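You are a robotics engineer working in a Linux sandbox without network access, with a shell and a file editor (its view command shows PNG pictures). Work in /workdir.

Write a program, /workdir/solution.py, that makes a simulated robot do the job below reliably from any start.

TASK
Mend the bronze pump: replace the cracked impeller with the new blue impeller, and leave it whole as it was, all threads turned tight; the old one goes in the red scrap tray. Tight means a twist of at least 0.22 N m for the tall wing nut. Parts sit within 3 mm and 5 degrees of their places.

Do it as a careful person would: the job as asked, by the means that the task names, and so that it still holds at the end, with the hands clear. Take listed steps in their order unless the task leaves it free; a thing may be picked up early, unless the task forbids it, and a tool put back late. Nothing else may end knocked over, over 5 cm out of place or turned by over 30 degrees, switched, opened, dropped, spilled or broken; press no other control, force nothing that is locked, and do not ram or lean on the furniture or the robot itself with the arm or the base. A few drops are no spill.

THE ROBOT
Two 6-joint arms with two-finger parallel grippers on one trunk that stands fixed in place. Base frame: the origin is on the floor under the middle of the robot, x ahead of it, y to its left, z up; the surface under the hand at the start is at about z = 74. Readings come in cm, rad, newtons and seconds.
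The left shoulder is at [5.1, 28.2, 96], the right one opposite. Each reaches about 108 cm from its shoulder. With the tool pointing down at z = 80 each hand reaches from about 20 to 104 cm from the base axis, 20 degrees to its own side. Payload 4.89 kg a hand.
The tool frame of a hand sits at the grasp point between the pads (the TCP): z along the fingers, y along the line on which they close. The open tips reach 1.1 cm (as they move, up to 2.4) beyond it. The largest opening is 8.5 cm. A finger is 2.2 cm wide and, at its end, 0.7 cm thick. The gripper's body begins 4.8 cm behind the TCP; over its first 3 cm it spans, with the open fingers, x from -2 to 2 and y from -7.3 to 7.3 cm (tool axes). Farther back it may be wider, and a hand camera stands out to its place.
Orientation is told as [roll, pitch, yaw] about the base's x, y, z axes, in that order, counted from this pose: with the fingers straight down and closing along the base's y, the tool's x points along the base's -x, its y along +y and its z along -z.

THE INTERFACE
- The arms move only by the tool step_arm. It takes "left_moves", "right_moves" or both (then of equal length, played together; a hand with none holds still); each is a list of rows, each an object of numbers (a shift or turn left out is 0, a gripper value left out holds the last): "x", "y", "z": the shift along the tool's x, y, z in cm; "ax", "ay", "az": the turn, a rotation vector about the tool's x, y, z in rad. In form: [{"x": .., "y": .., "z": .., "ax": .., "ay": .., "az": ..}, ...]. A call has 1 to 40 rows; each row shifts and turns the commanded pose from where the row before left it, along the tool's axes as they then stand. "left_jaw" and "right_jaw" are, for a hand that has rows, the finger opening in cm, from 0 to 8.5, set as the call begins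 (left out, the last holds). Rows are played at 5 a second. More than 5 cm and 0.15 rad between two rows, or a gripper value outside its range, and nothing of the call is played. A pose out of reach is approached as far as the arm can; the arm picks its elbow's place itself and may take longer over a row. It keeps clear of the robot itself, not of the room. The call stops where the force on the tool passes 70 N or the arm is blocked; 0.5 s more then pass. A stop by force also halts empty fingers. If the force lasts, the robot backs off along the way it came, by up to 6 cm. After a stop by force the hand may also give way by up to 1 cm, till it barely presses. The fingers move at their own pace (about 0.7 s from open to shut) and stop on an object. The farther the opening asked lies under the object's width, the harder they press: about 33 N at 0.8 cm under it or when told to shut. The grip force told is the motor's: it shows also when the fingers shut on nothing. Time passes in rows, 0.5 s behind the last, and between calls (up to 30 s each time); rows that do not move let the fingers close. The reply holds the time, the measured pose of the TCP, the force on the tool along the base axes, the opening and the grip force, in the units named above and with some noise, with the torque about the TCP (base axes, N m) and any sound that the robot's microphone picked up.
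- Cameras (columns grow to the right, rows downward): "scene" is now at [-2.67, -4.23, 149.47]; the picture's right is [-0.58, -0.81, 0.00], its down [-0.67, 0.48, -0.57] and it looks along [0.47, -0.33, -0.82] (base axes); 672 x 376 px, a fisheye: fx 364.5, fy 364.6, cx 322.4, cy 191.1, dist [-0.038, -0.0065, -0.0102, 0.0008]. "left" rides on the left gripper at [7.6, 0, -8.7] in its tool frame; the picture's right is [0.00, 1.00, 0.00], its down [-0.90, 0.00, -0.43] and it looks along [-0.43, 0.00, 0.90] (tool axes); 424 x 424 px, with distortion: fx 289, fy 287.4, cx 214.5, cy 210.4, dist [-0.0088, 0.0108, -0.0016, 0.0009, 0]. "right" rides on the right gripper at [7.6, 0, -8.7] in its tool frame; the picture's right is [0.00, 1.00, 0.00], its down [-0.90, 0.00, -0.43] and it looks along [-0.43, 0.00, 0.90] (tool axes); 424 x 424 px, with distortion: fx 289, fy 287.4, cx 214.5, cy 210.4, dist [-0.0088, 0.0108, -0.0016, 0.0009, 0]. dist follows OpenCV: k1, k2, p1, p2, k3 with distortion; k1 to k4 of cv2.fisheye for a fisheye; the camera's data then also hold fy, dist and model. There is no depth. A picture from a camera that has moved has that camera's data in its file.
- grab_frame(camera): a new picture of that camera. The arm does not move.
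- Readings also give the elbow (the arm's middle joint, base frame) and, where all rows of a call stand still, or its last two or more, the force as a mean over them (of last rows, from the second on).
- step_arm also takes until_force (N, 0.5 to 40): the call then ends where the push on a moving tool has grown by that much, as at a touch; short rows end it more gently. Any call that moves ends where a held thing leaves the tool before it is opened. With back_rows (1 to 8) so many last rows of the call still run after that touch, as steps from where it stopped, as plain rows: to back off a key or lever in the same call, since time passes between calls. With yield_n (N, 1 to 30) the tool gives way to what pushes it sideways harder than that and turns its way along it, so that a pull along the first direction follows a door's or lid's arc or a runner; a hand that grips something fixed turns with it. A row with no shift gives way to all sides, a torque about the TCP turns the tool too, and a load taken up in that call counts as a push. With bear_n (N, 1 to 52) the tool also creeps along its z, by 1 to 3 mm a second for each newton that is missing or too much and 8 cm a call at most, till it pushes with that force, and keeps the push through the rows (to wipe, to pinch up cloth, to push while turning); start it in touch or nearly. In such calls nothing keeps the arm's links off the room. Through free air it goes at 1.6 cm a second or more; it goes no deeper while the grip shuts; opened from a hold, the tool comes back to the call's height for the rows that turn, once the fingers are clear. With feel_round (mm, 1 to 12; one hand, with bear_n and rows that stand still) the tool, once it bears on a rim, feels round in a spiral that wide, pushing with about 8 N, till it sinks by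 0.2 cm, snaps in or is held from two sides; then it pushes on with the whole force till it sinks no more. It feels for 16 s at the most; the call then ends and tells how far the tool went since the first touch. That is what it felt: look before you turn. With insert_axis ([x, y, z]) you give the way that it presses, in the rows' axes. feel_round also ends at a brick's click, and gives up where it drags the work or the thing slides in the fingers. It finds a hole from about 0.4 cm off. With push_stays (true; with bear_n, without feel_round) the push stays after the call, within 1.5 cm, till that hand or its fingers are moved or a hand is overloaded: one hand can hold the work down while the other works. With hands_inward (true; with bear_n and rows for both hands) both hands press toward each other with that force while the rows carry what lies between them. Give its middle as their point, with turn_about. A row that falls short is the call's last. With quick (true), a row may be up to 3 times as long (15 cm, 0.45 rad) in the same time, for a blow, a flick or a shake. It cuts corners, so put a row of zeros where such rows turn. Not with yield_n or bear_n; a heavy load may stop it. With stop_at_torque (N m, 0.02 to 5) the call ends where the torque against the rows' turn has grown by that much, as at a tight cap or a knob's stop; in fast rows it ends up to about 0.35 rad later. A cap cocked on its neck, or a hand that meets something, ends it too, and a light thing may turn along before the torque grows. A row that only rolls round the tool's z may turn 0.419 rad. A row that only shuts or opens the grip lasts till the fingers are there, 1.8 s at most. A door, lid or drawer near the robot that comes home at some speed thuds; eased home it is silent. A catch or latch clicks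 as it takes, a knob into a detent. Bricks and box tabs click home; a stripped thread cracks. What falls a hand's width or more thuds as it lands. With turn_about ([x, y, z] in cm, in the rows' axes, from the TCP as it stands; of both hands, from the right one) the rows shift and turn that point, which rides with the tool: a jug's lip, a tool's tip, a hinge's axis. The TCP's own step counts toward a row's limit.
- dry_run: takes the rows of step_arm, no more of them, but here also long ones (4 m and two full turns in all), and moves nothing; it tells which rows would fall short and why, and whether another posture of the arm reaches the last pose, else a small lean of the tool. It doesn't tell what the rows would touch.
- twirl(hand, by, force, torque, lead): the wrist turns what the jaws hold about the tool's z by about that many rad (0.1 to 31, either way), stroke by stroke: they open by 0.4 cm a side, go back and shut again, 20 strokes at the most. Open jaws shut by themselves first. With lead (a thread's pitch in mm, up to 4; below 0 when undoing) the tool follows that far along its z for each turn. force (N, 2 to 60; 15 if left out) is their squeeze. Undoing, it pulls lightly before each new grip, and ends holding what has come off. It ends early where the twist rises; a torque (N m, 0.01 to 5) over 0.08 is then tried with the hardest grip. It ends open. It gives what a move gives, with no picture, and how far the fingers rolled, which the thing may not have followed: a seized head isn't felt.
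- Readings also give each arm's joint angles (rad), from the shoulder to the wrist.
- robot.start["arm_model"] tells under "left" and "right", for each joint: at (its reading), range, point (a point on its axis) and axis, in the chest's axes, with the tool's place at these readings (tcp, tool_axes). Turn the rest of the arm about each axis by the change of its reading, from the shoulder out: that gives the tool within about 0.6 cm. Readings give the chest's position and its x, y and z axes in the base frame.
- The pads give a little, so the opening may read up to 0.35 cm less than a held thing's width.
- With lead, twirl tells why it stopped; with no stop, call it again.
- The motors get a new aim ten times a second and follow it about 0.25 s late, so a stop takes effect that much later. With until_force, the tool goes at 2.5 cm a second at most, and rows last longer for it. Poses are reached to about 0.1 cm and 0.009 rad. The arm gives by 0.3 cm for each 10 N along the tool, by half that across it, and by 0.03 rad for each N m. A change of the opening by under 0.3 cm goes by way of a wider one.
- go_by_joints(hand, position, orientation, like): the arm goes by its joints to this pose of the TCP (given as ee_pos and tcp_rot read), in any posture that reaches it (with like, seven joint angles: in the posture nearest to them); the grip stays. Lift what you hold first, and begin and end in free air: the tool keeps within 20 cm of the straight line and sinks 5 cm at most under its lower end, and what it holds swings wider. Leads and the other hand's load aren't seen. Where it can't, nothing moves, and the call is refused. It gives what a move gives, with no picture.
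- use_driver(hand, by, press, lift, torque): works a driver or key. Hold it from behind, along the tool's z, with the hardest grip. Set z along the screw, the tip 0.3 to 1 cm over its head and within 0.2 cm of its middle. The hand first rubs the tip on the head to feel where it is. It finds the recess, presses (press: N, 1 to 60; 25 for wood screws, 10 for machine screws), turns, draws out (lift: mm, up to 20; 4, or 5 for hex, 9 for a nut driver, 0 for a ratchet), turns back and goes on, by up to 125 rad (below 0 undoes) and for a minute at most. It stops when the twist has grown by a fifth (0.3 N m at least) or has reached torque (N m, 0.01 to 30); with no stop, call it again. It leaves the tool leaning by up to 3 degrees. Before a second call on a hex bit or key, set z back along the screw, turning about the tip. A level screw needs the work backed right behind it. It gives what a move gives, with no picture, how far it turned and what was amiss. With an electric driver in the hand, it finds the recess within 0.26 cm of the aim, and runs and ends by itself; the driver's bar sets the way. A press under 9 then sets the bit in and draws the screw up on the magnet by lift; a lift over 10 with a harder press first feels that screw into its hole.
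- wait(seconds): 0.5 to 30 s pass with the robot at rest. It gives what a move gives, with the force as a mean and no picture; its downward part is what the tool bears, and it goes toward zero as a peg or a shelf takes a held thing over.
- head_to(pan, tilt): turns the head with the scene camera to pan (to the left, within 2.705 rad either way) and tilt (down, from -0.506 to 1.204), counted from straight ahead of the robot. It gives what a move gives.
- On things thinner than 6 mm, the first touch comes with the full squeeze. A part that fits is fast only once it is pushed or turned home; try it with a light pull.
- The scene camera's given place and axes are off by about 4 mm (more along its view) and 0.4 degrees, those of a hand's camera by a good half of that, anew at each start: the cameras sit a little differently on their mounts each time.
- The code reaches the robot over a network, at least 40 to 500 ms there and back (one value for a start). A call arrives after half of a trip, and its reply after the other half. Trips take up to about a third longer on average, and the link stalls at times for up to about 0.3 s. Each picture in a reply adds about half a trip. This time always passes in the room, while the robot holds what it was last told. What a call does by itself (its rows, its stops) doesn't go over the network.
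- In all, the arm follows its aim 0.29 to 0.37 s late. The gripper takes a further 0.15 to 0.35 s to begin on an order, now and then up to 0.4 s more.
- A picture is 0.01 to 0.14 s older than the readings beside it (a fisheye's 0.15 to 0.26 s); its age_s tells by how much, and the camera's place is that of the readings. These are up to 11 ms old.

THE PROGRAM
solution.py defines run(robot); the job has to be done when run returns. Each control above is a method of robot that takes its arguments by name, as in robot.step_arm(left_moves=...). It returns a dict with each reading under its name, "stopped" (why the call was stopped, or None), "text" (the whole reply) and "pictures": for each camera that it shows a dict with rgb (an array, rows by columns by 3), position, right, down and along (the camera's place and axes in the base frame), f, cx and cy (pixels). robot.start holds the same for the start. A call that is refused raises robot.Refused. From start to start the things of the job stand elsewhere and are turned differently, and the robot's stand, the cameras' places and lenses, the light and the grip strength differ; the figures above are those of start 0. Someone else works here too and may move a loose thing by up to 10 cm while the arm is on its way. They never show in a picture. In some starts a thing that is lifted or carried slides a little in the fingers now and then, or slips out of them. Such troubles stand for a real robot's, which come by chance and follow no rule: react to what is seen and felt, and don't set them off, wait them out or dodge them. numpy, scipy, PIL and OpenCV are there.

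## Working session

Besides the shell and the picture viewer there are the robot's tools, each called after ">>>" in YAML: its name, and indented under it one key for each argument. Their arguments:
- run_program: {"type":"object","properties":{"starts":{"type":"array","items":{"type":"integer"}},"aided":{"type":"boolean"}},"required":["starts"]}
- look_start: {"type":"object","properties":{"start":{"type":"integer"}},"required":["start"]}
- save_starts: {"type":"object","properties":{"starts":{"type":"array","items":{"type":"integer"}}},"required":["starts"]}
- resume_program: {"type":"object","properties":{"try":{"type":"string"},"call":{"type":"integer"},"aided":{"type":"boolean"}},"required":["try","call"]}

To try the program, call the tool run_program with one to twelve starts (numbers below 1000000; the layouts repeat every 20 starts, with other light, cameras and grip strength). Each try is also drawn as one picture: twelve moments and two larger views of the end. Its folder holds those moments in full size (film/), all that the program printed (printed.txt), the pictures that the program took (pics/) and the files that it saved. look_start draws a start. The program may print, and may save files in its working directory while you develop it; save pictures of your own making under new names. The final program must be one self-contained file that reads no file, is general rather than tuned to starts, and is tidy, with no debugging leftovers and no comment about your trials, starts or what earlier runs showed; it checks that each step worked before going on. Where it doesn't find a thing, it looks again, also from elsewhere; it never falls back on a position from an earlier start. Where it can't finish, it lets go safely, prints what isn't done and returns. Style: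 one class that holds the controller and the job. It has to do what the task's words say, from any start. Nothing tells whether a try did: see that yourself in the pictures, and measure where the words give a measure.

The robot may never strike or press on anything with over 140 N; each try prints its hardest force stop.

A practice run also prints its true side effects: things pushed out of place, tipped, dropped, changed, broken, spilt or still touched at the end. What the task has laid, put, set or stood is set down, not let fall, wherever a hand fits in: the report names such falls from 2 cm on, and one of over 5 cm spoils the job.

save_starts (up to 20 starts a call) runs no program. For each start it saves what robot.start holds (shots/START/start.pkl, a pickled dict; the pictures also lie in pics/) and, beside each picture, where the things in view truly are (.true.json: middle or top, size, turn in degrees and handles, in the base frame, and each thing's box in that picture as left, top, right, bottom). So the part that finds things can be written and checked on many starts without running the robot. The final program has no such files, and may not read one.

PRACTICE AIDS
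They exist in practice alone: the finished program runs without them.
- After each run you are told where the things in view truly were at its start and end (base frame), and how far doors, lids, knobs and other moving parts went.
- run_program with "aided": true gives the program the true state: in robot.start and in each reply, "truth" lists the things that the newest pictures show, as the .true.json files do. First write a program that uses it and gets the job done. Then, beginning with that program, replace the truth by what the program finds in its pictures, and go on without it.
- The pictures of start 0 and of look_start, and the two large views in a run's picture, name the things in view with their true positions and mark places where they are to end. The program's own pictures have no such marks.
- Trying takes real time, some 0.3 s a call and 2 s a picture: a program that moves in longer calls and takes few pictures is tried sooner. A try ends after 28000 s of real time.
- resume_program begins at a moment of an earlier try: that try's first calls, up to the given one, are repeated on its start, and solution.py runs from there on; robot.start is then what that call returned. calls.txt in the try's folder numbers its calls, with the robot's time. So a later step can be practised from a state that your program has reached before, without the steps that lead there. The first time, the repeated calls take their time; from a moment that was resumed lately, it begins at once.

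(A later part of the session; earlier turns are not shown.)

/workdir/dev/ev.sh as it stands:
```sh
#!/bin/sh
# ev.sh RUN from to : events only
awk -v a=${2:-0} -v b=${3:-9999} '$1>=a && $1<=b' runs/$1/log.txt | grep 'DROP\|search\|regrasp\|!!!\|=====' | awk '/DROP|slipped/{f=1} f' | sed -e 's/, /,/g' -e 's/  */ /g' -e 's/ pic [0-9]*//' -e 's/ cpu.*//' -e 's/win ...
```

```bash
cd /workdir && for s in 5 12 3; do echo "--- $s"; dev/ev.sh 021_start$s 0 9999 170 | head -40; done
```

```text
--- 5
 55 164.0 DROP first nut [54.303,25.376,83.27]
 56 165.4 !!!!! the first nut was let fall for practice
 62 177.8 search first nut 0.53 [55.104,26.007,74.86] err [-0.07,-0.17,0.03] yaw -1.1 tilt 99.1/99 true [56.6,26.2,74.6] -88.0
 66 203.1 search first nut 0.62 [55.158,26.036,74.86] err [-0.01,-0.14,0.03] yaw -1.0 tilt 99.1/99 true [56.6,26.2,74.6] -88.0
 66 203.1 regrasp first nut width 3.55 [57.28,26.073,76.355,0.0,0.0,0.017] tilt 1.73 -> 1.73
 84 240.8 regrasp first nut width 3.55 [46.148,26.366,76.476,0.0,-0.8,1.583] tilt 1.732 -> 0.0
 99 278.9 !!!!! the first nut didn't come to rest where it should
 112 304.0 search first nut 0.25 [43.715,22.41,74.018] err [-0.08,-0.09,0.07] yaw 1.3 tilt 0.0/0 true [43.8,22.5,75.4] 5.0
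 116 322.2 search first nut 0.4 [43.763,22.409,74.018] err [-0.04,-0.09,0.07] yaw 0.4 tilt 0.0/0 true [43.8,22.5,75.4] 5.0
 129 351.2 ===== take off the second nut
 169 477.2 DROP second nut [56.734,8.19,83.23]
 170 478.5 !!!!! the second nut was let fall for practice
 176 493.4 search second nut 0.3 [52.118,19.813,75.54] err [8.21,-3.47,0.77] yaw -9.4 tilt 64.2/0 true [43.7,22.0,75.4] 90.0
 180 516.9 search second nut 0.24 [52.13,20.541,74.74] err [8.51,-2.76,-0.03] yaw 3.4 tilt 64.2/0 true [43.7,22.0,75.4] 90.0
 180 516.9 search second nut 0.23 [49.163,8.823,74.74] err [0.05,-0.3,-0.03] yaw 0.5 tilt 64.2/180 true [48.0,9.8,75.4] -32.0
 184 547.7 search second nut 0.2 [46.442,10.856,74.74] err [-0.36,0.54,-0.03] yaw 8.6 tilt 64.2/180 true [48.0,9.8,75.4] -32.0
 188 574.2 search second nut 0.24 [65.61,-8.643,74.86] err [16.18,-18.5,-0.77] yaw -55.8 tilt 99.1/180 true [48.0,9.8,75.4] -32.0
 192 602.6 search second nut 0.25 [64.088,-9.777,74.018] err [16.09,-19.58,0.07] yaw -52.0 tilt 0.0/180 true [48.0,9.8,75.4] -32.0
 192 602.6 search second nut 0.22 [62.766,7.375,74.74] err [14.77,-1.12,-0.03] yaw -58.2 tilt 64.2/180 true [48.0,9.8,75.4] -32.0
 196 643.8 search second nut 0.26 [62.431,9.341,74.018] err [14.43,-0.46,0.07] yaw -55.1 tilt 0.0/180 true [48.0,9.8,75.4] -32.0
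 200 664.3 search second nut 0.22 [59.059,-7.492,74.74] err [9.77,-17.1,-0.03] yaw 23.3 tilt 64.2/180 true [48.0,9.8,75.4] -32.0
 204 685.1 search second nut 0.2 [57.737,-8.05,74.418] err [9.74,-17.85,0.47] yaw 17.3 tilt 0.0/180 true [48.0,9.8,75.4] -32.0
 204 685.1 search second nut 0.25 [56.683,9.51,75.54] err [7.54,0.33,0.77] yaw 3.5 tilt 64.2/180 true [48.0,9.8,75.4] -32.0
 208 713.4 search second nut 0.21 [53.838,12.629,81.96] err [7.17,3.36,6.33] yaw -36.2 tilt 99.1/180 true [48.0,9.8,75.4] -32.0
 212 730.1 search second nut 0.11 [64.157,17.305,74.86] err [14.8,7.04,-0.77] yaw -38.9 tilt 99.1/180 true [48.0,9.8,75.4] -32.0
 216 751.9 search second nut 0.33 [63.194,-26.236,74.74] err [13.89,-36.05,-0.03] yaw 32.6 tilt 64.2/180 true [48.0,9.8,75.4] -32.0
 220 773.4 search second nut 0.23 [63.275,-26.171,74.74] err [13.99,-35.73,-0.03] yaw 21.2 tilt 64.2/180 true [48.0,9.8,75.4] -32.0
 220 773.4 search second nut 0.23 [57.352,-19.048,74.418] err [9.35,-28.85,0.47] yaw 45.9 tilt 0.0/180 true [48.0,9.8,75.4] -32.0
 224 804.7 search second nut 0.21 [58.5,-18.751,74.418] err [10.5,-28.55,0.47] yaw 42.3 tilt 0.0/180 true [48.0,9.8,75.4] -32.0
 228 821.7 search second nut 0.18 [56.595,18.817,75.54] err [7.54,8.25,0.77] yaw 68.2 tilt 64.2/180 true [48.0,9.8,75.4] -32.0
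 232 843.3 search second nut 0.28 [54.292,16.885,75.66] err [4.87,7.22,0.03] yaw -63.4 tilt 99.1/180 true [48.0,9.8,75.4] -32.0
 232 843.3 search second nut 0.1 [43.338,23.083,74.018] err [-0.36,1.08,0.07] yaw -63.4 tilt 0.0/0 true [43.7,22.0,75.4] 90.0
 236 878.9 search second nut 0.18 [53.006,-17.471,75.14] err [6.31,-27.17,0.37] yaw 36.6 tilt 64.2/180 true [48.0,9.8,75.4] -32.0
 240 896.3 search second nut 0.21 [55.975,-19.098,74.418] err [7.97,-28.9,0.47] yaw 48.7 tilt 0.0/180 true [48.0,9.8,75.4] -32.0
 240 896.3 search second nut 0.18 [53.047,-17.441,75.14] err [6.35,-27.19,0.37] yaw 34.4 tilt 64.2/180 true [48.0,9.8,75.4] -32.0
 244 920.8 search second nut 0.22 [58.027,-18.665,74.418] err [10.03,-28.46,0.47] yaw 18.2 tilt 0.0/180 true [48.0,9.8,75.4] -32.0
 248 944.4 search second nut 0.1 [74.274,35.297,74.74] err [30.29,12.02,-0.03] yaw -12.7 tilt 64.2/0 true [43.7,22.0,75.4] 90.0
 252 970.4 search second nut 0.17 [60.214,14.194,75.54] err [12.0,3.11,0.77] yaw -67.3 tilt 64.2/180 true [48.0,9.8,75.4] -32.0
 256 993.7 search second nut 0.24 [62.415,11.647,75.54] err [14.54,0.55,0.77] yaw -52.5 tilt 64.2/180 true [48.0,9.8,75.4] -32.0
 256 993.7 search second nut 0.17 [62.663,14.788,74.74] err [14.72,3.68,-0.03] yaw -55.3 tilt 64.2/180 true [48.0,9.8,75.4] -32.0
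--- 12
 55 162.2 DROP first nut [60.477,18.536,83.22]
 56 163.4 !!!!! the first nut was let fall for practice
 62 176.4 search first nut 0.29 [56.899,12.198,75.544] err [-5.61,-4.1,1.28] yaw 35.6 tilt 64.2/87 true [62.4,17.6,74.9] -121.0
 66 202.4 search first nut 0.22 [57.178,12.046,75.153] err [-5.39,-4.4,1.11] yaw 27.5 tilt 53.6/87 true [62.4,17.6,74.9] -121.0
 66 202.4 search first nut 0.23 [61.082,18.297,74.865] err [-0.05,0.04,-0.27] yaw 3.6 tilt 99.1/87 true [62.4,17.6,74.9] -121.0
 70 236.4 search first nut 0.45 [61.116,18.315,74.871] err [-0.03,-0.0,0.04] yaw 0.2 tilt 87.3/87 true [62.4,17.6,74.9] -121.0
 70 236.4 regrasp first nut width 2.83 [62.522,17.918,77.107,0.0,0.16,1.054] tilt 1.523 -> 1.523
 78 260.1 !!!!! the first nut slipped out of the fingers
 84 275.0 search first nut 0.31 [56.982,12.435,75.544] err [-5.84,-3.37,1.28] yaw 49.6 tilt 64.2/84 true [62.7,17.1,74.9] -134.0
 88 294.3 search first nut 0.22 [59.292,12.089,75.665] err [-4.83,-4.87,0.53] yaw 38.4 tilt 99.1/84 true [62.7,17.1,74.9] -134.0
 88 294.3 search first nut 0.18 [62.507,18.018,74.022] err [-0.19,0.92,0.57] yaw -66.1 tilt 0.0/84 true [62.7,17.1,74.9] -134.0
 92 324.0 search first nut 0.42 [61.614,18.085,74.827] err [-0.0,0.03,0.07] yaw -0.3 tilt 84.3/84 true [62.7,17.1,74.9] -134.0
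 99 347.7 !!!!! the fingers missed the first nut
 105 363.1 search first nut 0.32 [57.125,12.383,75.544] err [-5.97,-3.43,1.28] yaw 59.6 tilt 64.2/84 true [62.9,17.1,74.9] -141.0
 109 386.1 search first nut 0.22 [57.12,15.898,74.744] err [-5.69,-2.5,0.48] yaw 54.9 tilt 64.2/84 true [62.9,17.1,74.9] -141.0
 109 386.1 search first nut 0.2 [62.883,18.049,74.022] err [-0.02,0.95,0.57] yaw -54.0 tilt 0.0/84 true [62.9,17.1,74.9] -141.0
 113 421.6 search first nut 0.4 [62.01,18.176,74.786] err [0.08,0.01,0.04] yaw 0.2 tilt 84.1/84 true [62.9,17.1,74.9] -141.0
 113 421.6 !!!!! the fingers can't get at the first nut
 117 439.6 !!!!! the fingers can't get at the first nut
 119 445.6 ===== take the hand clear
--- 3
 57 188.3 DROP first nut [63.399,13.925,83.21]
 58 190.0 !!!!! the first nut was let fall for practice
 64 204.3 search first nut 0.31 [64.011,13.862,74.854] err [-0.12,0.2,-0.28] yaw 0.7 tilt 99.1/86 true [65.4,13.0,74.9] -118.0
 68 229.0 search first nut 0.39 [64.164,13.837,74.859] err [0.01,0.1,0.09] yaw -0.3 tilt 85.0/86 true [65.4,13.0,74.9] -118.0
 69 229.0 regrasp first nut width 3.55 [64.924,12.696,77.088,0.266,0.0,-0.494] tilt 1.483 -> 1.483
 76 254.8 !!!!! the fingers missed the first nut
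 82 268.9 search first nut 0.31 [63.839,13.695,74.854] err [-0.08,0.25,-0.28] yaw 1.2 tilt 99.1/87 true [65.2,12.8,74.9] -118.0
 86 290.9 search first nut 0.42 [63.975,13.642,74.868] err [0.04,0.14,0.06] yaw 0.5 tilt 86.2/87 true [65.2,12.8,74.9] -118.0
 87 290.9 regrasp first nut width 3.55 [65.617,12.081,77.252,0.267,-0.387,-0.582] tilt 1.504 -> 1.504
 93 312.9 !!!!! the fingers missed the first nut
 99 326.9 search first nut 0.37 [63.834,13.452,74.854] err [-0.03,0.13,-0.28] yaw 0.6 tilt 99.1/87 true [65.1,12.6,74.9] -121.0
 103 349.7 search first nut 0.47 [63.905,13.467,74.867] err [0.03,0.09,0.06] yaw 0.1 tilt 86.4/87 true [65.1,12.6,74.9] -121.0
 104 349.7 regrasp first nut width 3.55 [64.844,12.215,77.141,0.32,-0.694,-0.748] tilt 1.507 -> 1.507
 110 377.9 !!!!! the fingers missed the first nut
 116 393.8 search first nut 0.36 [63.924,13.2,74.854] err [-0.06,0.04,-0.28] yaw -1.2 tilt 99.1/87 true [65.2,12.4,74.9] -121.0
 120 416.8 search first nut 0.49 [63.933,13.244,74.861] err [-0.05,0.06,0.05] yaw -0.3 tilt 86.4/87 true [65.2,12.4,74.9] -121.0
 127 440.1 !!!!! the fingers missed the first nut
 129 445.9 ===== take the hand clear
```

```bash
cd /workdir && for s in 14 9; do echo "--- $s"; dev/ev.sh 021_start$s 0 9999 170 | head -60; done
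```

```text
--- 14
 56 182.5 DROP first nut [57.113,23.671,83.26]
 57 184.1 !!!!! the first nut was let fall for practice
 63 199.6 search first nut 0.36 [56.99,23.641,74.88] err [-0.01,0.04,-0.07] yaw -0.1 tilt 0.0/0 true [57.0,23.6,76.4] -40.0
 67 224.9 search first nut 0.48 [57.03,23.663,74.88] err [0.03,0.06,-0.07] yaw -0.3 tilt 0.0/0 true [57.0,23.6,76.4] -40.0
 67 224.9 regrasp first nut width 1.15 [56.581,24.044,77.799,0.0,-0.08,-0.703] tilt 0.0 -> 0.0
 95 291.2 ===== take off the second nut
 136 429.7 DROP second nut [61.593,11.52,83.27]
 137 432.0 !!!!! the second nut was let fall for practice
 143 447.7 search second nut 0.27 [57.182,25.723,75.603] err [-4.24,13.36,0.83] yaw 81.9 tilt 64.2/58 true [61.1,11.1,75.4] -6.0
 147 470.8 search second nut 0.21 [56.834,26.752,75.603] err [-4.21,14.35,0.83] yaw -81.6 tilt 64.2/58 true [61.1,11.1,75.4] -6.0
 147 470.8 search second nut 0.23 [61.0,9.554,74.803] err [-1.02,-0.62,0.03] yaw -39.2 tilt 64.2/58 true [61.1,11.1,75.4] -6.0
 151 504.9 search second nut 0.17 [62.799,12.219,74.803] err [0.78,0.19,0.03] yaw 51.5 tilt 64.2/58 true [61.1,11.1,75.4] -6.0
 155 532.2 search second nut 0.31 [68.501,-3.132,74.803] err [7.48,-15.53,0.03] yaw -80.5 tilt 64.2/58 true [61.1,11.1,75.4] -6.0
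 159 559.0 search second nut 0.24 [69.563,-6.021,74.08] err [8.46,-17.12,0.13] yaw 83.0 tilt 0.0/58 true [61.1,11.1,75.4] -6.0
 159 559.0 search second nut 0.25 [57.12,-6.591,74.48] err [8.52,-14.59,0.53] yaw -3.4 tilt 0.0/0 true [48.6,8.0,75.4] -90.0
 163 597.6 search second nut 0.37 [56.704,-8.763,74.48] err [8.1,-16.76,0.53] yaw 4.6 tilt 0.0/0 true [48.6,8.0,75.4] -90.0
 163 597.6 regrasp second nut width 1.15 [56.704,-8.763,77.44,0.0,0.0,-1.49] tilt 0.0 -> 0.0
 168 623.5 !!!!! the fingers missed the second nut
 174 638.0 search second nut 0.36 [67.935,-21.162,74.803] err [5.53,-32.26,0.03] yaw 5.8 tilt 64.2/58 true [61.1,11.1,75.4] -6.0
 178 659.2 search second nut 0.24 [68.265,-21.18,74.803] err [5.87,-32.15,0.03] yaw 0.2 tilt 64.2/58 true [61.1,11.1,75.4] -6.0
 178 659.2 search second nut 0.24 [67.317,-2.192,75.203] err [4.95,-13.62,0.43] yaw 20.7 tilt 64.2/58 true [61.1,11.1,75.4] -6.0
 182 688.8 search second nut 0.2 [68.255,-1.672,75.203] err [5.87,-12.55,0.43] yaw -3.7 tilt 64.2/58 true [61.1,11.1,75.4] -6.0
 186 713.7 search second nut 0.3 [57.044,-6.507,74.48] err [8.44,-14.51,0.53] yaw 6.8 tilt 0.0/0 true [48.6,8.0,75.4] -90.0
 190 740.3 search second nut 0.36 [56.925,-6.956,74.48] err [8.32,-14.96,0.53] yaw 4.7 tilt 0.0/0 true [48.6,8.0,75.4] -90.0
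 190 740.3 regrasp second nut width 1.15 [56.925,-6.956,77.44,0.0,0.0,-1.488] tilt 0.0 -> 0.0
 195 766.3 !!!!! the fingers missed the second nut
 201 781.0 search second nut 0.3 [67.971,-21.26,74.803] err [5.57,-32.27,0.03] yaw 2.0 tilt 64.2/58 true [61.1,11.1,75.4] -6.0
 205 803.1 search second nut 0.23 [68.092,-21.461,74.803] err [5.69,-32.43,0.03] yaw 0.2 tilt 64.2/58 true [61.1,11.1,75.4] -6.0
 205 803.1 search second nut 0.22 [67.646,-1.77,74.48] err [6.55,-12.87,0.53] yaw -15.7 tilt 0.0/58 true [61.1,11.1,75.4] -6.0
 209 834.1 search second nut 0.19 [69.253,-1.535,75.203] err [6.88,-12.92,0.43] yaw 18.5 tilt 64.2/58 true [61.1,11.1,75.4] -6.0
 213 859.2 search second nut 0.34 [69.4,-24.894,74.803] err [8.13,-34.7,0.03] yaw -76.4 tilt 64.2/58 true [61.1,11.1,75.4] -6.0
 217 887.5 search second nut 0.32 [69.188,-26.675,74.08] err [8.09,-37.78,0.13] yaw -81.4 tilt 0.0/58 true [61.1,11.1,75.4] -6.0
 221 915.6 search pump 0.81 [61.546,18.905,74.08] err [-0.15,-0.09,0.13] yaw -0.1 tilt 0.0/0 true [61.7,19.0,78.0] -90.0
 233 948.9 regrasp second nut width 3.55 [68.909,-26.864,77.866,0.0,0.0,-0.305] tilt 0.0 -> 0.0
 236 954.9 !!!!! the second nut is no longer between the fingers
 242 968.8 search second nut 0.3 [81.115,-46.138,74.314] err [19.7,-56.05,-0.32] yaw 68.8 tilt 58.3/58 true [61.1,11.1,75.4] -6.0
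 246 988.5 search second nut 0.28 [80.802,-45.574,74.005] err [19.45,-56.62,0.03] yaw -79.0 tilt 10.4/58 true [61.1,11.1,75.4] -6.0
 246 988.5 search second nut 0.28 [70.126,-30.038,74.807] err [7.77,-40.45,-0.82] yaw 67.3 tilt 99.1/58 true [61.1,11.1,75.4] -6.0
 250 1012.8 search second nut 0.2 [68.926,-28.637,74.686] err [6.8,-38.93,-0.08] yaw -32.1 tilt 64.2/58 true [61.1,11.1,75.4] -6.0
 254 1036.4 search second nut 0.28 [69.447,-45.103,74.807] err [9.76,-56.4,-0.82] yaw 88.1 tilt 99.1/58 true [61.1,11.1,75.4] -6.0
 258 1061.3 search second nut 0.27 [73.419,-46.448,73.964] err [12.32,-57.55,0.01] yaw -68.4 tilt 0.0/58 true [61.1,11.1,75.4] -6.0
 258 1061.3 search second nut 0.27 [68.884,-22.103,74.462] err [7.98,-34.37,-0.09] yaw -82.8 tilt 54.5/58 true [61.1,11.1,75.4] -6.0
 262 1094.1 search second nut 0.29 [69.414,-23.349,73.964] err [8.31,-34.45,0.01] yaw -75.5 tilt 0.0/58 true [61.1,11.1,75.4] -6.0
 266 1113.2 search second nut 0.24 [36.375,-36.479,74.686] err [-10.94,-44.24,-0.08] yaw -79.2 tilt 64.2/0 true [48.6,8.0,75.4] -90.0
 270 1135.5 search second nut 0.15 [35.395,-35.353,74.686] err [-14.49,-43.58,-0.08] yaw -80.0 tilt 64.2/0 true [48.6,8.0,75.4] -90.0
 270 1135.5 search second nut 0.24 [63.651,-42.511,73.964] err [15.05,-50.51,0.01] yaw -81.2 tilt 0.0/0 true [48.6,8.0,75.4] -90.0
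 274 1164.8 search second nut 0.19 [68.216,-42.907,74.686] err [18.37,-50.52,-0.08] yaw 72.7 tilt 64.2/0 true [48.6,8.0,75.4] -90.0
 278 1183.6 search second nut 0.47 [57.837,-7.3,74.364] err [9.24,-15.3,0.41] yaw 4.6 tilt 0.0/0 true [48.6,8.0,75.4] -90.0
 282 1207.3 search second nut 0.18 [57.437,-4.289,74.686] err [8.66,-13.58,-0.08] yaw -7.7 tilt 64.2/0 true [48.6,8.0,75.4] -90.0
 282 1207.3 search second nut 0.39 [57.709,-5.348,74.364] err [9.11,-13.35,0.41] yaw 4.1 tilt 0.0/0 true [48.6,8.0,75.4] -90.0
 286 1240.6 search second nut 0.18 [57.398,-4.451,74.364] err [8.8,-12.45,0.41] yaw -0.4 tilt 0.0/0 true [48.6,8.0,75.4] -90.0
 290 1258.8 search second nut 0.25 [79.992,-64.888,74.339] err [18.26,-74.81,-0.49] yaw 57.9 tilt 66.8/58 true [61.1,11.1,75.4] -6.0
 294 1282.5 search second nut 0.19 [79.863,-64.966,74.686] err [18.56,-74.78,-0.08] yaw -75.2 tilt 64.2/58 true [61.1,11.1,75.4] -6.0
 294 1282.5 search second nut 0.33 [63.951,-49.95,73.964] err [15.35,-57.95,0.01] yaw 13.0 tilt 0.0/0 true [48.6,8.0,75.4] -90.0
 298 1319.1 search second nut 0.25 [63.889,-49.973,73.964] err [15.29,-57.97,0.01] yaw 13.1 tilt 0.0/0 true [48.6,8.0,75.4] -90.0
 302 1340.7 search second nut 0.21 [60.411,-12.925,74.364] err [11.81,-20.92,0.41] yaw -86.2 tilt 0.0/0 true [48.6,8.0,75.4] -90.0
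 306 1362.0 search second nut 0.2 [63.069,-13.403,74.686] err [0.67,-24.39,-0.08] yaw 1.1 tilt 64.2/58 true [61.1,11.1,75.4] -6.0
 306 1362.0 search second nut 0.23 [61.282,10.182,73.964] err [0.18,-0.92,0.01] yaw 27.5 tilt 0.0/58 true [61.1,11.1,75.4] -6.0
 310 1392.7 search second nut 0.4 [60.863,9.834,74.603] err [0.11,-0.07,-0.05] yaw 0.2 tilt 58.9/58 true [61.1,11.1,75.4] -6.0
 310 1392.7 regrasp second nut width 3.55 [61.531,11.134,77.337,-0.122,0.0,-1.672] tilt 1.028 -> 0.0
--- 9
 56 175.8 DROP first nut [68.094,13.625,83.25]
 57 177.3 !!!!! the first nut was let fall for practice
 63 191.3 search first nut 0.33 [67.125,7.487,75.348] err [-1.29,-5.09,0.67] yaw -28.3 tilt 60.3/0 true [68.1,13.8,75.4] -67.0
 67 217.2 search first nut 0.21 [69.307,7.238,75.666] err [-0.22,-6.43,0.04] yaw -28.1 tilt 99.1/0 true [68.1,13.8,75.4] -67.0
 67 217.2 search first nut 0.31 [67.815,13.766,74.023] err [-0.29,-0.03,0.07] yaw 11.8 tilt 0.0/0 true [68.1,13.8,75.4] -67.0
 71 250.0 search first nut 0.37 [68.041,13.929,74.023] err [-0.06,0.13,0.07] yaw -0.3 tilt 0.0/0 true [68.1,13.8,75.4] -67.0
 71 250.0 regrasp first nut width 1.15 [68.041,13.929,76.983,0.0,0.0,-1.175] tilt 0.0 -> 0.0
 99 310.4 ===== take off the second nut
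 140 443.1 DROP second nut [68.178,-4.707,83.25]
 141 444.5 !!!!! the second nut was let fall for practice
 147 458.7 search second nut 0.22 [83.543,-15.772,75.266] err [13.17,-10.2,-0.36] yaw 55.0 tilt 99.1/180 true [70.5,-7.0,75.4] 130.0
 151 480.2 search second nut 0.26 [84.108,-15.201,75.266] err [17.62,-33.0,-0.36] yaw 33.8 tilt 99.1/0 true [65.3,17.0,75.4] -90.0
 151 480.2 search second nut 0.21 [80.225,-10.73,75.145] err [13.87,-26.96,0.38] yaw 53.8 tilt 64.2/0 true [65.3,17.0,75.4] -90.0
 155 507.7 search second nut 0.25 [79.76,-10.15,75.145] err [8.37,-2.2,0.38] yaw 3.2 tilt 64.2/180 true [70.5,-7.0,75.4] 130.0
 159 532.4 search second nut 0.21 [70.06,-5.488,74.866] err [-0.32,0.08,-0.76] yaw 54.7 tilt 99.1/180 true [70.5,-7.0,75.4] 130.0
 164 558.7 search second nut 0.22 [70.268,-7.954,74.866] err [0.49,-2.19,-0.76] yaw 80.4 tilt 99.1/180 true [70.5,-7.0,75.4] 130.0
 164 558.7 search second nut 0.26 [71.528,-17.451,75.145] err [0.62,-9.21,0.38] yaw -21.9 tilt 64.2/180 true [70.5,-7.0,75.4] 130.0
 168 599.1 search second nut 0.18 [73.941,-19.386,74.423] err [3.44,-12.39,0.47] yaw -24.0 tilt 0.0/180 true [70.5,-7.0,75.4] 130.0
 172 619.6 search second nut 0.21 [68.42,9.538,75.545] err [2.41,-8.56,0.78] yaw -32.8 tilt 64.2/0 true [65.3,17.0,75.4] -90.0
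 176 644.1 search second nut 0.23 [67.078,6.371,75.545] err [1.7,-9.33,0.78] yaw 3.3 tilt 64.2/0 true [65.3,17.0,75.4] -90.0
 176 644.1 search second nut 0.14 [71.896,-0.675,75.545] err [5.59,-16.84,0.78] yaw 50.2 tilt 64.2/0 true [65.3,17.0,75.4] -90.0
 180 677.2 search second nut 0.19 [68.708,3.748,81.966] err [-0.37,10.86,6.34] yaw -35.5 tilt 99.1/180 true [70.5,-7.0,75.4] 130.0
 184 695.0 search second nut 0.22 [68.976,5.267,81.966] err [-0.2,11.71,6.34] yaw -62.7 tilt 99.1/180 true [70.5,-7.0,75.4] 130.0
 188 716.6 search second nut 0.15 [70.377,5.327,81.123] err [-0.12,12.33,7.17] yaw -85.9 tilt 0.0/180 true [70.5,-7.0,75.4] 130.0
 188 716.6 search second nut 0.21 [71.547,9.22,75.545] err [5.26,-8.63,0.78] yaw -49.3 tilt 64.2/0 true [65.3,17.0,75.4] -90.0
 192 747.8 search second nut 0.29 [69.292,7.269,75.666] err [2.56,-9.63,0.04] yaw -4.1 tilt 99.1/0 true [65.3,17.0,75.4] -90.0
 196 766.8 search second nut 0.37 [77.96,-36.176,74.745] err [6.16,-29.13,-0.02] yaw 48.1 tilt 64.2/180 true [70.5,-7.0,75.4] 130.0
 200 787.0 search second nut 0.23 [78.043,-36.158,74.745] err [11.44,-53.14,-0.02] yaw 89.1 tilt 64.2/0 true [65.3,17.0,75.4] -90.0
 200 787.0 search second nut 0.23 [80.665,-19.337,75.145] err [14.24,-37.0,0.38] yaw -59.3 tilt 64.2/0 true [65.3,17.0,75.4] -90.0
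 204 818.6 search second nut 0.19 [78.661,-20.641,75.145] err [12.11,-38.03,0.38] yaw -72.7 tilt 64.2/0 true [65.3,17.0,75.4] -90.0
 208 836.4 search second nut 0.23 [66.799,5.938,75.666] err [2.93,-11.04,0.04] yaw 0.7 tilt 99.1/0 true [65.3,17.0,75.4] -90.0
 212 857.5 search second nut 0.22 [67.064,10.714,75.545] err [1.7,-7.59,0.78] yaw -2.6 tilt 64.2/0 true [65.3,17.0,75.4] -90.0
 212 857.5 search second nut 0.18 [31.935,12.552,74.023] err [-33.36,-4.45,0.07] yaw 32.2 tilt 0.0/0 true [65.3,17.0,75.4] -90.0
 216 887.9 search second nut 0.11 [33.821,10.236,74.866] err [-32.87,-7.1,-0.76] yaw 13.4 tilt 99.1/0 true [65.3,17.0,75.4] -90.0
 220 903.6 search second nut 0.22 [61.212,-45.195,74.023] err [-9.29,-38.19,0.07] yaw 8.0 tilt 0.0/180 true [70.5,-7.0,75.4] 130.0
 224 918.7 search second nut 0.22 [60.075,-44.681,74.745] err [-4.24,-62.54,-0.02] yaw 49.1 tilt 64.2/0 true [65.3,17.0,75.4] -90.0
 224 918.7 search second nut 0.19 [32.045,-19.426,74.745] err [-33.0,-37.71,-0.02] yaw 11.3 tilt 64.2/0 true [65.3,17.0,75.4] -90.0
 228 944.1 search second nut 0.11 [33.904,-21.991,74.866] err [-32.83,-39.05,-0.76] yaw 2.5 tilt 99.1/0 true [65.3,17.0,75.4] -90.0
 232 966.5 search second nut 0.22 [93.08,13.792,74.745] err [29.08,-3.28,-0.02] yaw 86.9 tilt 64.2/0 true [65.3,17.0,75.4] -90.0
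 236 987.9 search second nut 0.18 [93.048,11.569,74.745] err [29.03,-5.66,-0.02] yaw 79.9 tilt 64.2/0 true [65.3,17.0,75.4] -90.0
 236 987.9 search second nut 0.18 [92.88,8.593,74.745] err [28.88,-8.47,-0.02] yaw 87.3 tilt 64.2/0 true [65.3,17.0,75.4] -90.0
 240 1024.7 search second nut 0.09 [93.769,6.311,74.745] err [28.13,-11.95,-0.02] yaw -15.2 tilt 64.2/0 true [65.3,17.0,75.4] -90.0
 244 1045.6 search second nut 0.21 [70.075,-10.848,74.423] err [-0.42,-3.85,0.47] yaw 85.2 tilt 0.0/180 true [70.5,-7.0,75.4] 130.0
 248 1071.5 search second nut 0.19 [69.365,-14.061,74.423] err [-1.13,-7.06,0.47] yaw -16.5 tilt 0.0/180 true [70.5,-7.0,75.4] 130.0
 248 1071.5 search second nut 0.21 [77.941,-7.541,75.145] err [7.95,-1.74,0.38] yaw -16.9 tilt 64.2/180 true [70.5,-7.0,75.4] 130.0
 252 1111.6 search second nut 0.22 [81.731,-12.956,74.745] err [10.86,-4.7,-0.02] yaw -23.6 tilt 64.2/180 true [70.5,-7.0,75.4] 130.0
 252 1111.6 !!!!! the fingers can't get at the second nut
 256 1132.0 !!!!! the fingers can't get at the second nut
 260 1141.2 !!!!! the fingers can't get at the second nut
 268 1158.5 search second nut 0.25 [72.218,-5.116,74.866] err [0.62,0.96,-0.76] yaw 0.1 tilt 99.1/180 true [70.5,-7.0,75.4] 130.0
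 272 1183.3 search second nut 0.18 [71.264,-7.665,74.866] err [1.97,-1.43,-0.76] yaw -72.4 tilt 99.1/180 true [70.5,-7.0,75.4] 130.0
 272 1183.3 search second nut 0.23 [67.137,10.967,75.545] err [1.61,-7.32,0.78] yaw -10.0 tilt 64.2/0 true [65.3,17.0,75.4] -90.0
 276 1218.7 search second nut 0.2 [67.156,12.646,75.666] err [1.8,-5.78,0.04] yaw 87.7 tilt 99.1/0 true [65.3,17.0,75.4] -90.0
 280 1247.2 search second nut 0.27 [80.101,-10.94,74.745] err [9.26,-2.68,-0.02] yaw -24.7 tilt 64.2/180 true [70.5,-7.0,75.4] 130.0
 284 1276.7 search second nut 0.15 [77.86,-8.089,74.023] err [7.36,-1.09,0.07] yaw -11.1 tilt 0.0/180 true [70.5,-7.0,75.4] 130.0
 284 1276.7 search second nut 0.25 [78.907,-8.999,74.745] err [7.98,-0.77,-0.02] yaw -20.8 tilt 64.2/180 true [70.5,-7.0,75.4] 130.0
 288 1318.2 search second nut 0.17 [78.026,-8.313,74.423] err [7.53,-1.31,0.47] yaw -16.5 tilt 0.0/180 true [70.5,-7.0,75.4] 130.0
 292 1339.8 search second nut 0.18 [51.366,-3.273,74.866] err [-20.09,2.66,-0.76] yaw 8.3 tilt 99.1/180 true [70.5,-7.0,75.4] 130.0
 296 1362.3 search second nut 0.05 [52.839,-1.88,74.745] err [-16.42,4.71,-0.02] yaw 31.6 tilt 64.2/180 true [70.5,-7.0,75.4] 130.0
 296 1362.3 search second nut 0.23 [69.854,-6.097,74.023] err [-0.65,0.9,0.07] yaw 28.7 tilt 0.0/180 true [70.5,-7.0,75.4] 130.0
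```

```bash
cd /workdir && for d in runs/011_* runs/017_* runs/019_* runs/02*; do n=$(grep -c 'slipped' $d/log.txt); [ $n -gt 0 ] && { echo "== $d"; grep -B1 'slipped' $d/log.txt | grep -v '^--' | sed -e 's/, /,/g' -e 's/  */ /g' | cut -c1-230; }; done
```

```text
== runs/017_start10
 212 584.9 play 23 None [56.34,8.93,86.87,0.005,-0.002,0.108] F [0.3,0.2,-0.4] Mz 0.0 w 2.74 g 0.1 stopped in row 9 (right hand): the held thing left the tool; the commanded pose is now the measured one
 212 584.9 !!!!! the second wing nut slipped out of the fingers
== runs/017_start17
 163 446.0 play 11 None [67.94,18.03,86.24,0.0,0.002,0.0] F [0.7,-0.2,-0.1] Mz -0.03 w 1.75 g 0.0 stopped in row 9 (left hand): the held thing left the tool; the commanded pose is now the measured one
 163 446.0 !!!!! the cover slipped out of the fingers
== runs/017_start6
 57 184.3 play 23 None [66.64,12.0,86.92,0.007,0.0,0.005] F [0.2,-0.7,-0.5] Mz -0.03 w 2.71 g 0.0 stopped in row 21 (right hand): the held thing left the tool; the commanded pose is now the measured one
 57 184.3 !!!!! the first wing nut slipped out of the fingers
== runs/017_start7
 150 399.3 play 12 None [62.81,2.31,87.35,-0.007,0.014,0.042] F [-1.9,-0.2,1.3] Mz 0.0 w 0.62 g 0.2 stopped in row 11 (right hand): the held thing left the tool; the commanded pose is now the measured one
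 150 399.3 !!!!! the new impeller slipped out of the fingers
== runs/019_start5
 78 226.3 play 53 None [42.48,19.49,79.72,-0.008,-0.763,-0.988] F [-0.3,0.2,0.3] Mz 0.04 w 3.06 g 0.1 stopped in row 8 (right hand): the held thing left the tool; the commanded pose is now the measured one
 78 226.3 !!!!! the first wing nut slipped out of the fingers
== runs/020_start5
 91 275.3 play 43 None [60.18,27.33,79.68,0.0,0.442,1.353] F [-1.0,0.1,0.5] Mz 0.0 w 2.75 g 0.0 stopped in row 17 (left hand): the held thing left the tool; the commanded pose is now the measured one
 91 275.3 !!!!! the first wing nut slipped out of the fingers
 255 563.3 play 3 None [43.94,33.31,78.1,-0.133,-0.003,-0.002] F [-0.4,-0.3,-0.1] Mz -0.02 w 2.68 g 0.0 
 255 563.3 !!!!! the first wing nut slipped out of the fingers
== runs/020_start6
 228 640.9 play 10 None [66.36,-0.74,85.98,-0.005,0.005,0.003] F [0.2,-0.1,-0.9] Mz -0.01 w 1.85 g 0.0 stopped in row 9 (right hand): the held thing left the tool; the commanded pose is now the measured one
 228 640.9 !!!!! the cover slipped out of the fingers
== runs/021_start12
 78 260.1 play 3 None [62.61,17.96,78.07,0.003,0.164,1.04] F [0.2,0.8,-0.9] Mz -0.02 w 1.75 g 0.0 stopped in row 3 (right hand): the held thing left the tool; the commanded pose is now the measured one
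 78 260.1 !!!!! the first wing nut slipped out of the fingers
== runs/021_start6
 112 324.2 play 21 None [64.42,16.27,78.04,0.002,0.005,0.674] F [-0.7,0.5,-0.4] Mz 0.0 w 2.69 g 0.1 stopped in row 14 (right hand): the held thing left the tool; the commanded pose is now the measured one
 112 324.2 !!!!! the first wing nut slipped out of the fingers
 132 396.9 play 53 None [63.0,13.87,79.2,-0.028,0.62,-1.126] F [0.1,-0.1,0.9] Mz 0.04 w 3.04 g 0.1 stopped in row 39 (right hand): the held thing left the tool; the commanded pose is now the measured one
 132 396.9 !!!!! the first wing nut slipped out of the fingersgrep: runs/011_start1/log.txt: No such file or directory
bash: [: -gt: unary operator expected
grep: runs/011_start10/log.txt: No such file or directory
bash: [: -gt: unary operator expected
grep: runs/011_start11/log.txt: No such file or directory
bash: [: -gt: unary operator expected
grep: runs/011_start12/log.txt: No such file or directory
bash: [: -gt: unary operator expected
grep: runs/011_start2/log.txt: No such file or directory
bash: [: -gt: unary operator expected
grep: runs/011_start3/log.txt: No such file or directory
bash: [: -gt: unary operator expected
grep: runs/011_start4/log.txt: No such file or directory
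bash: [: -gt: unary operator expected
grep: runs/011_start5/log.txt: No such file or directory
bash: [: -gt: unary operator expected
grep: runs/011_start6/log.txt: No such file or directory
bash: [: -gt: unary operator expected
grep: runs/011_start7/log.txt: No such file or directory
bash: [: -gt: unary operator expected
grep: runs/011_start8/log.txt: No such file or directory
bash: [: -gt: unary operator expected
grep: runs/011_start9/log.txt: No such file or directory
bash: [: -gt: unary operator expected
```

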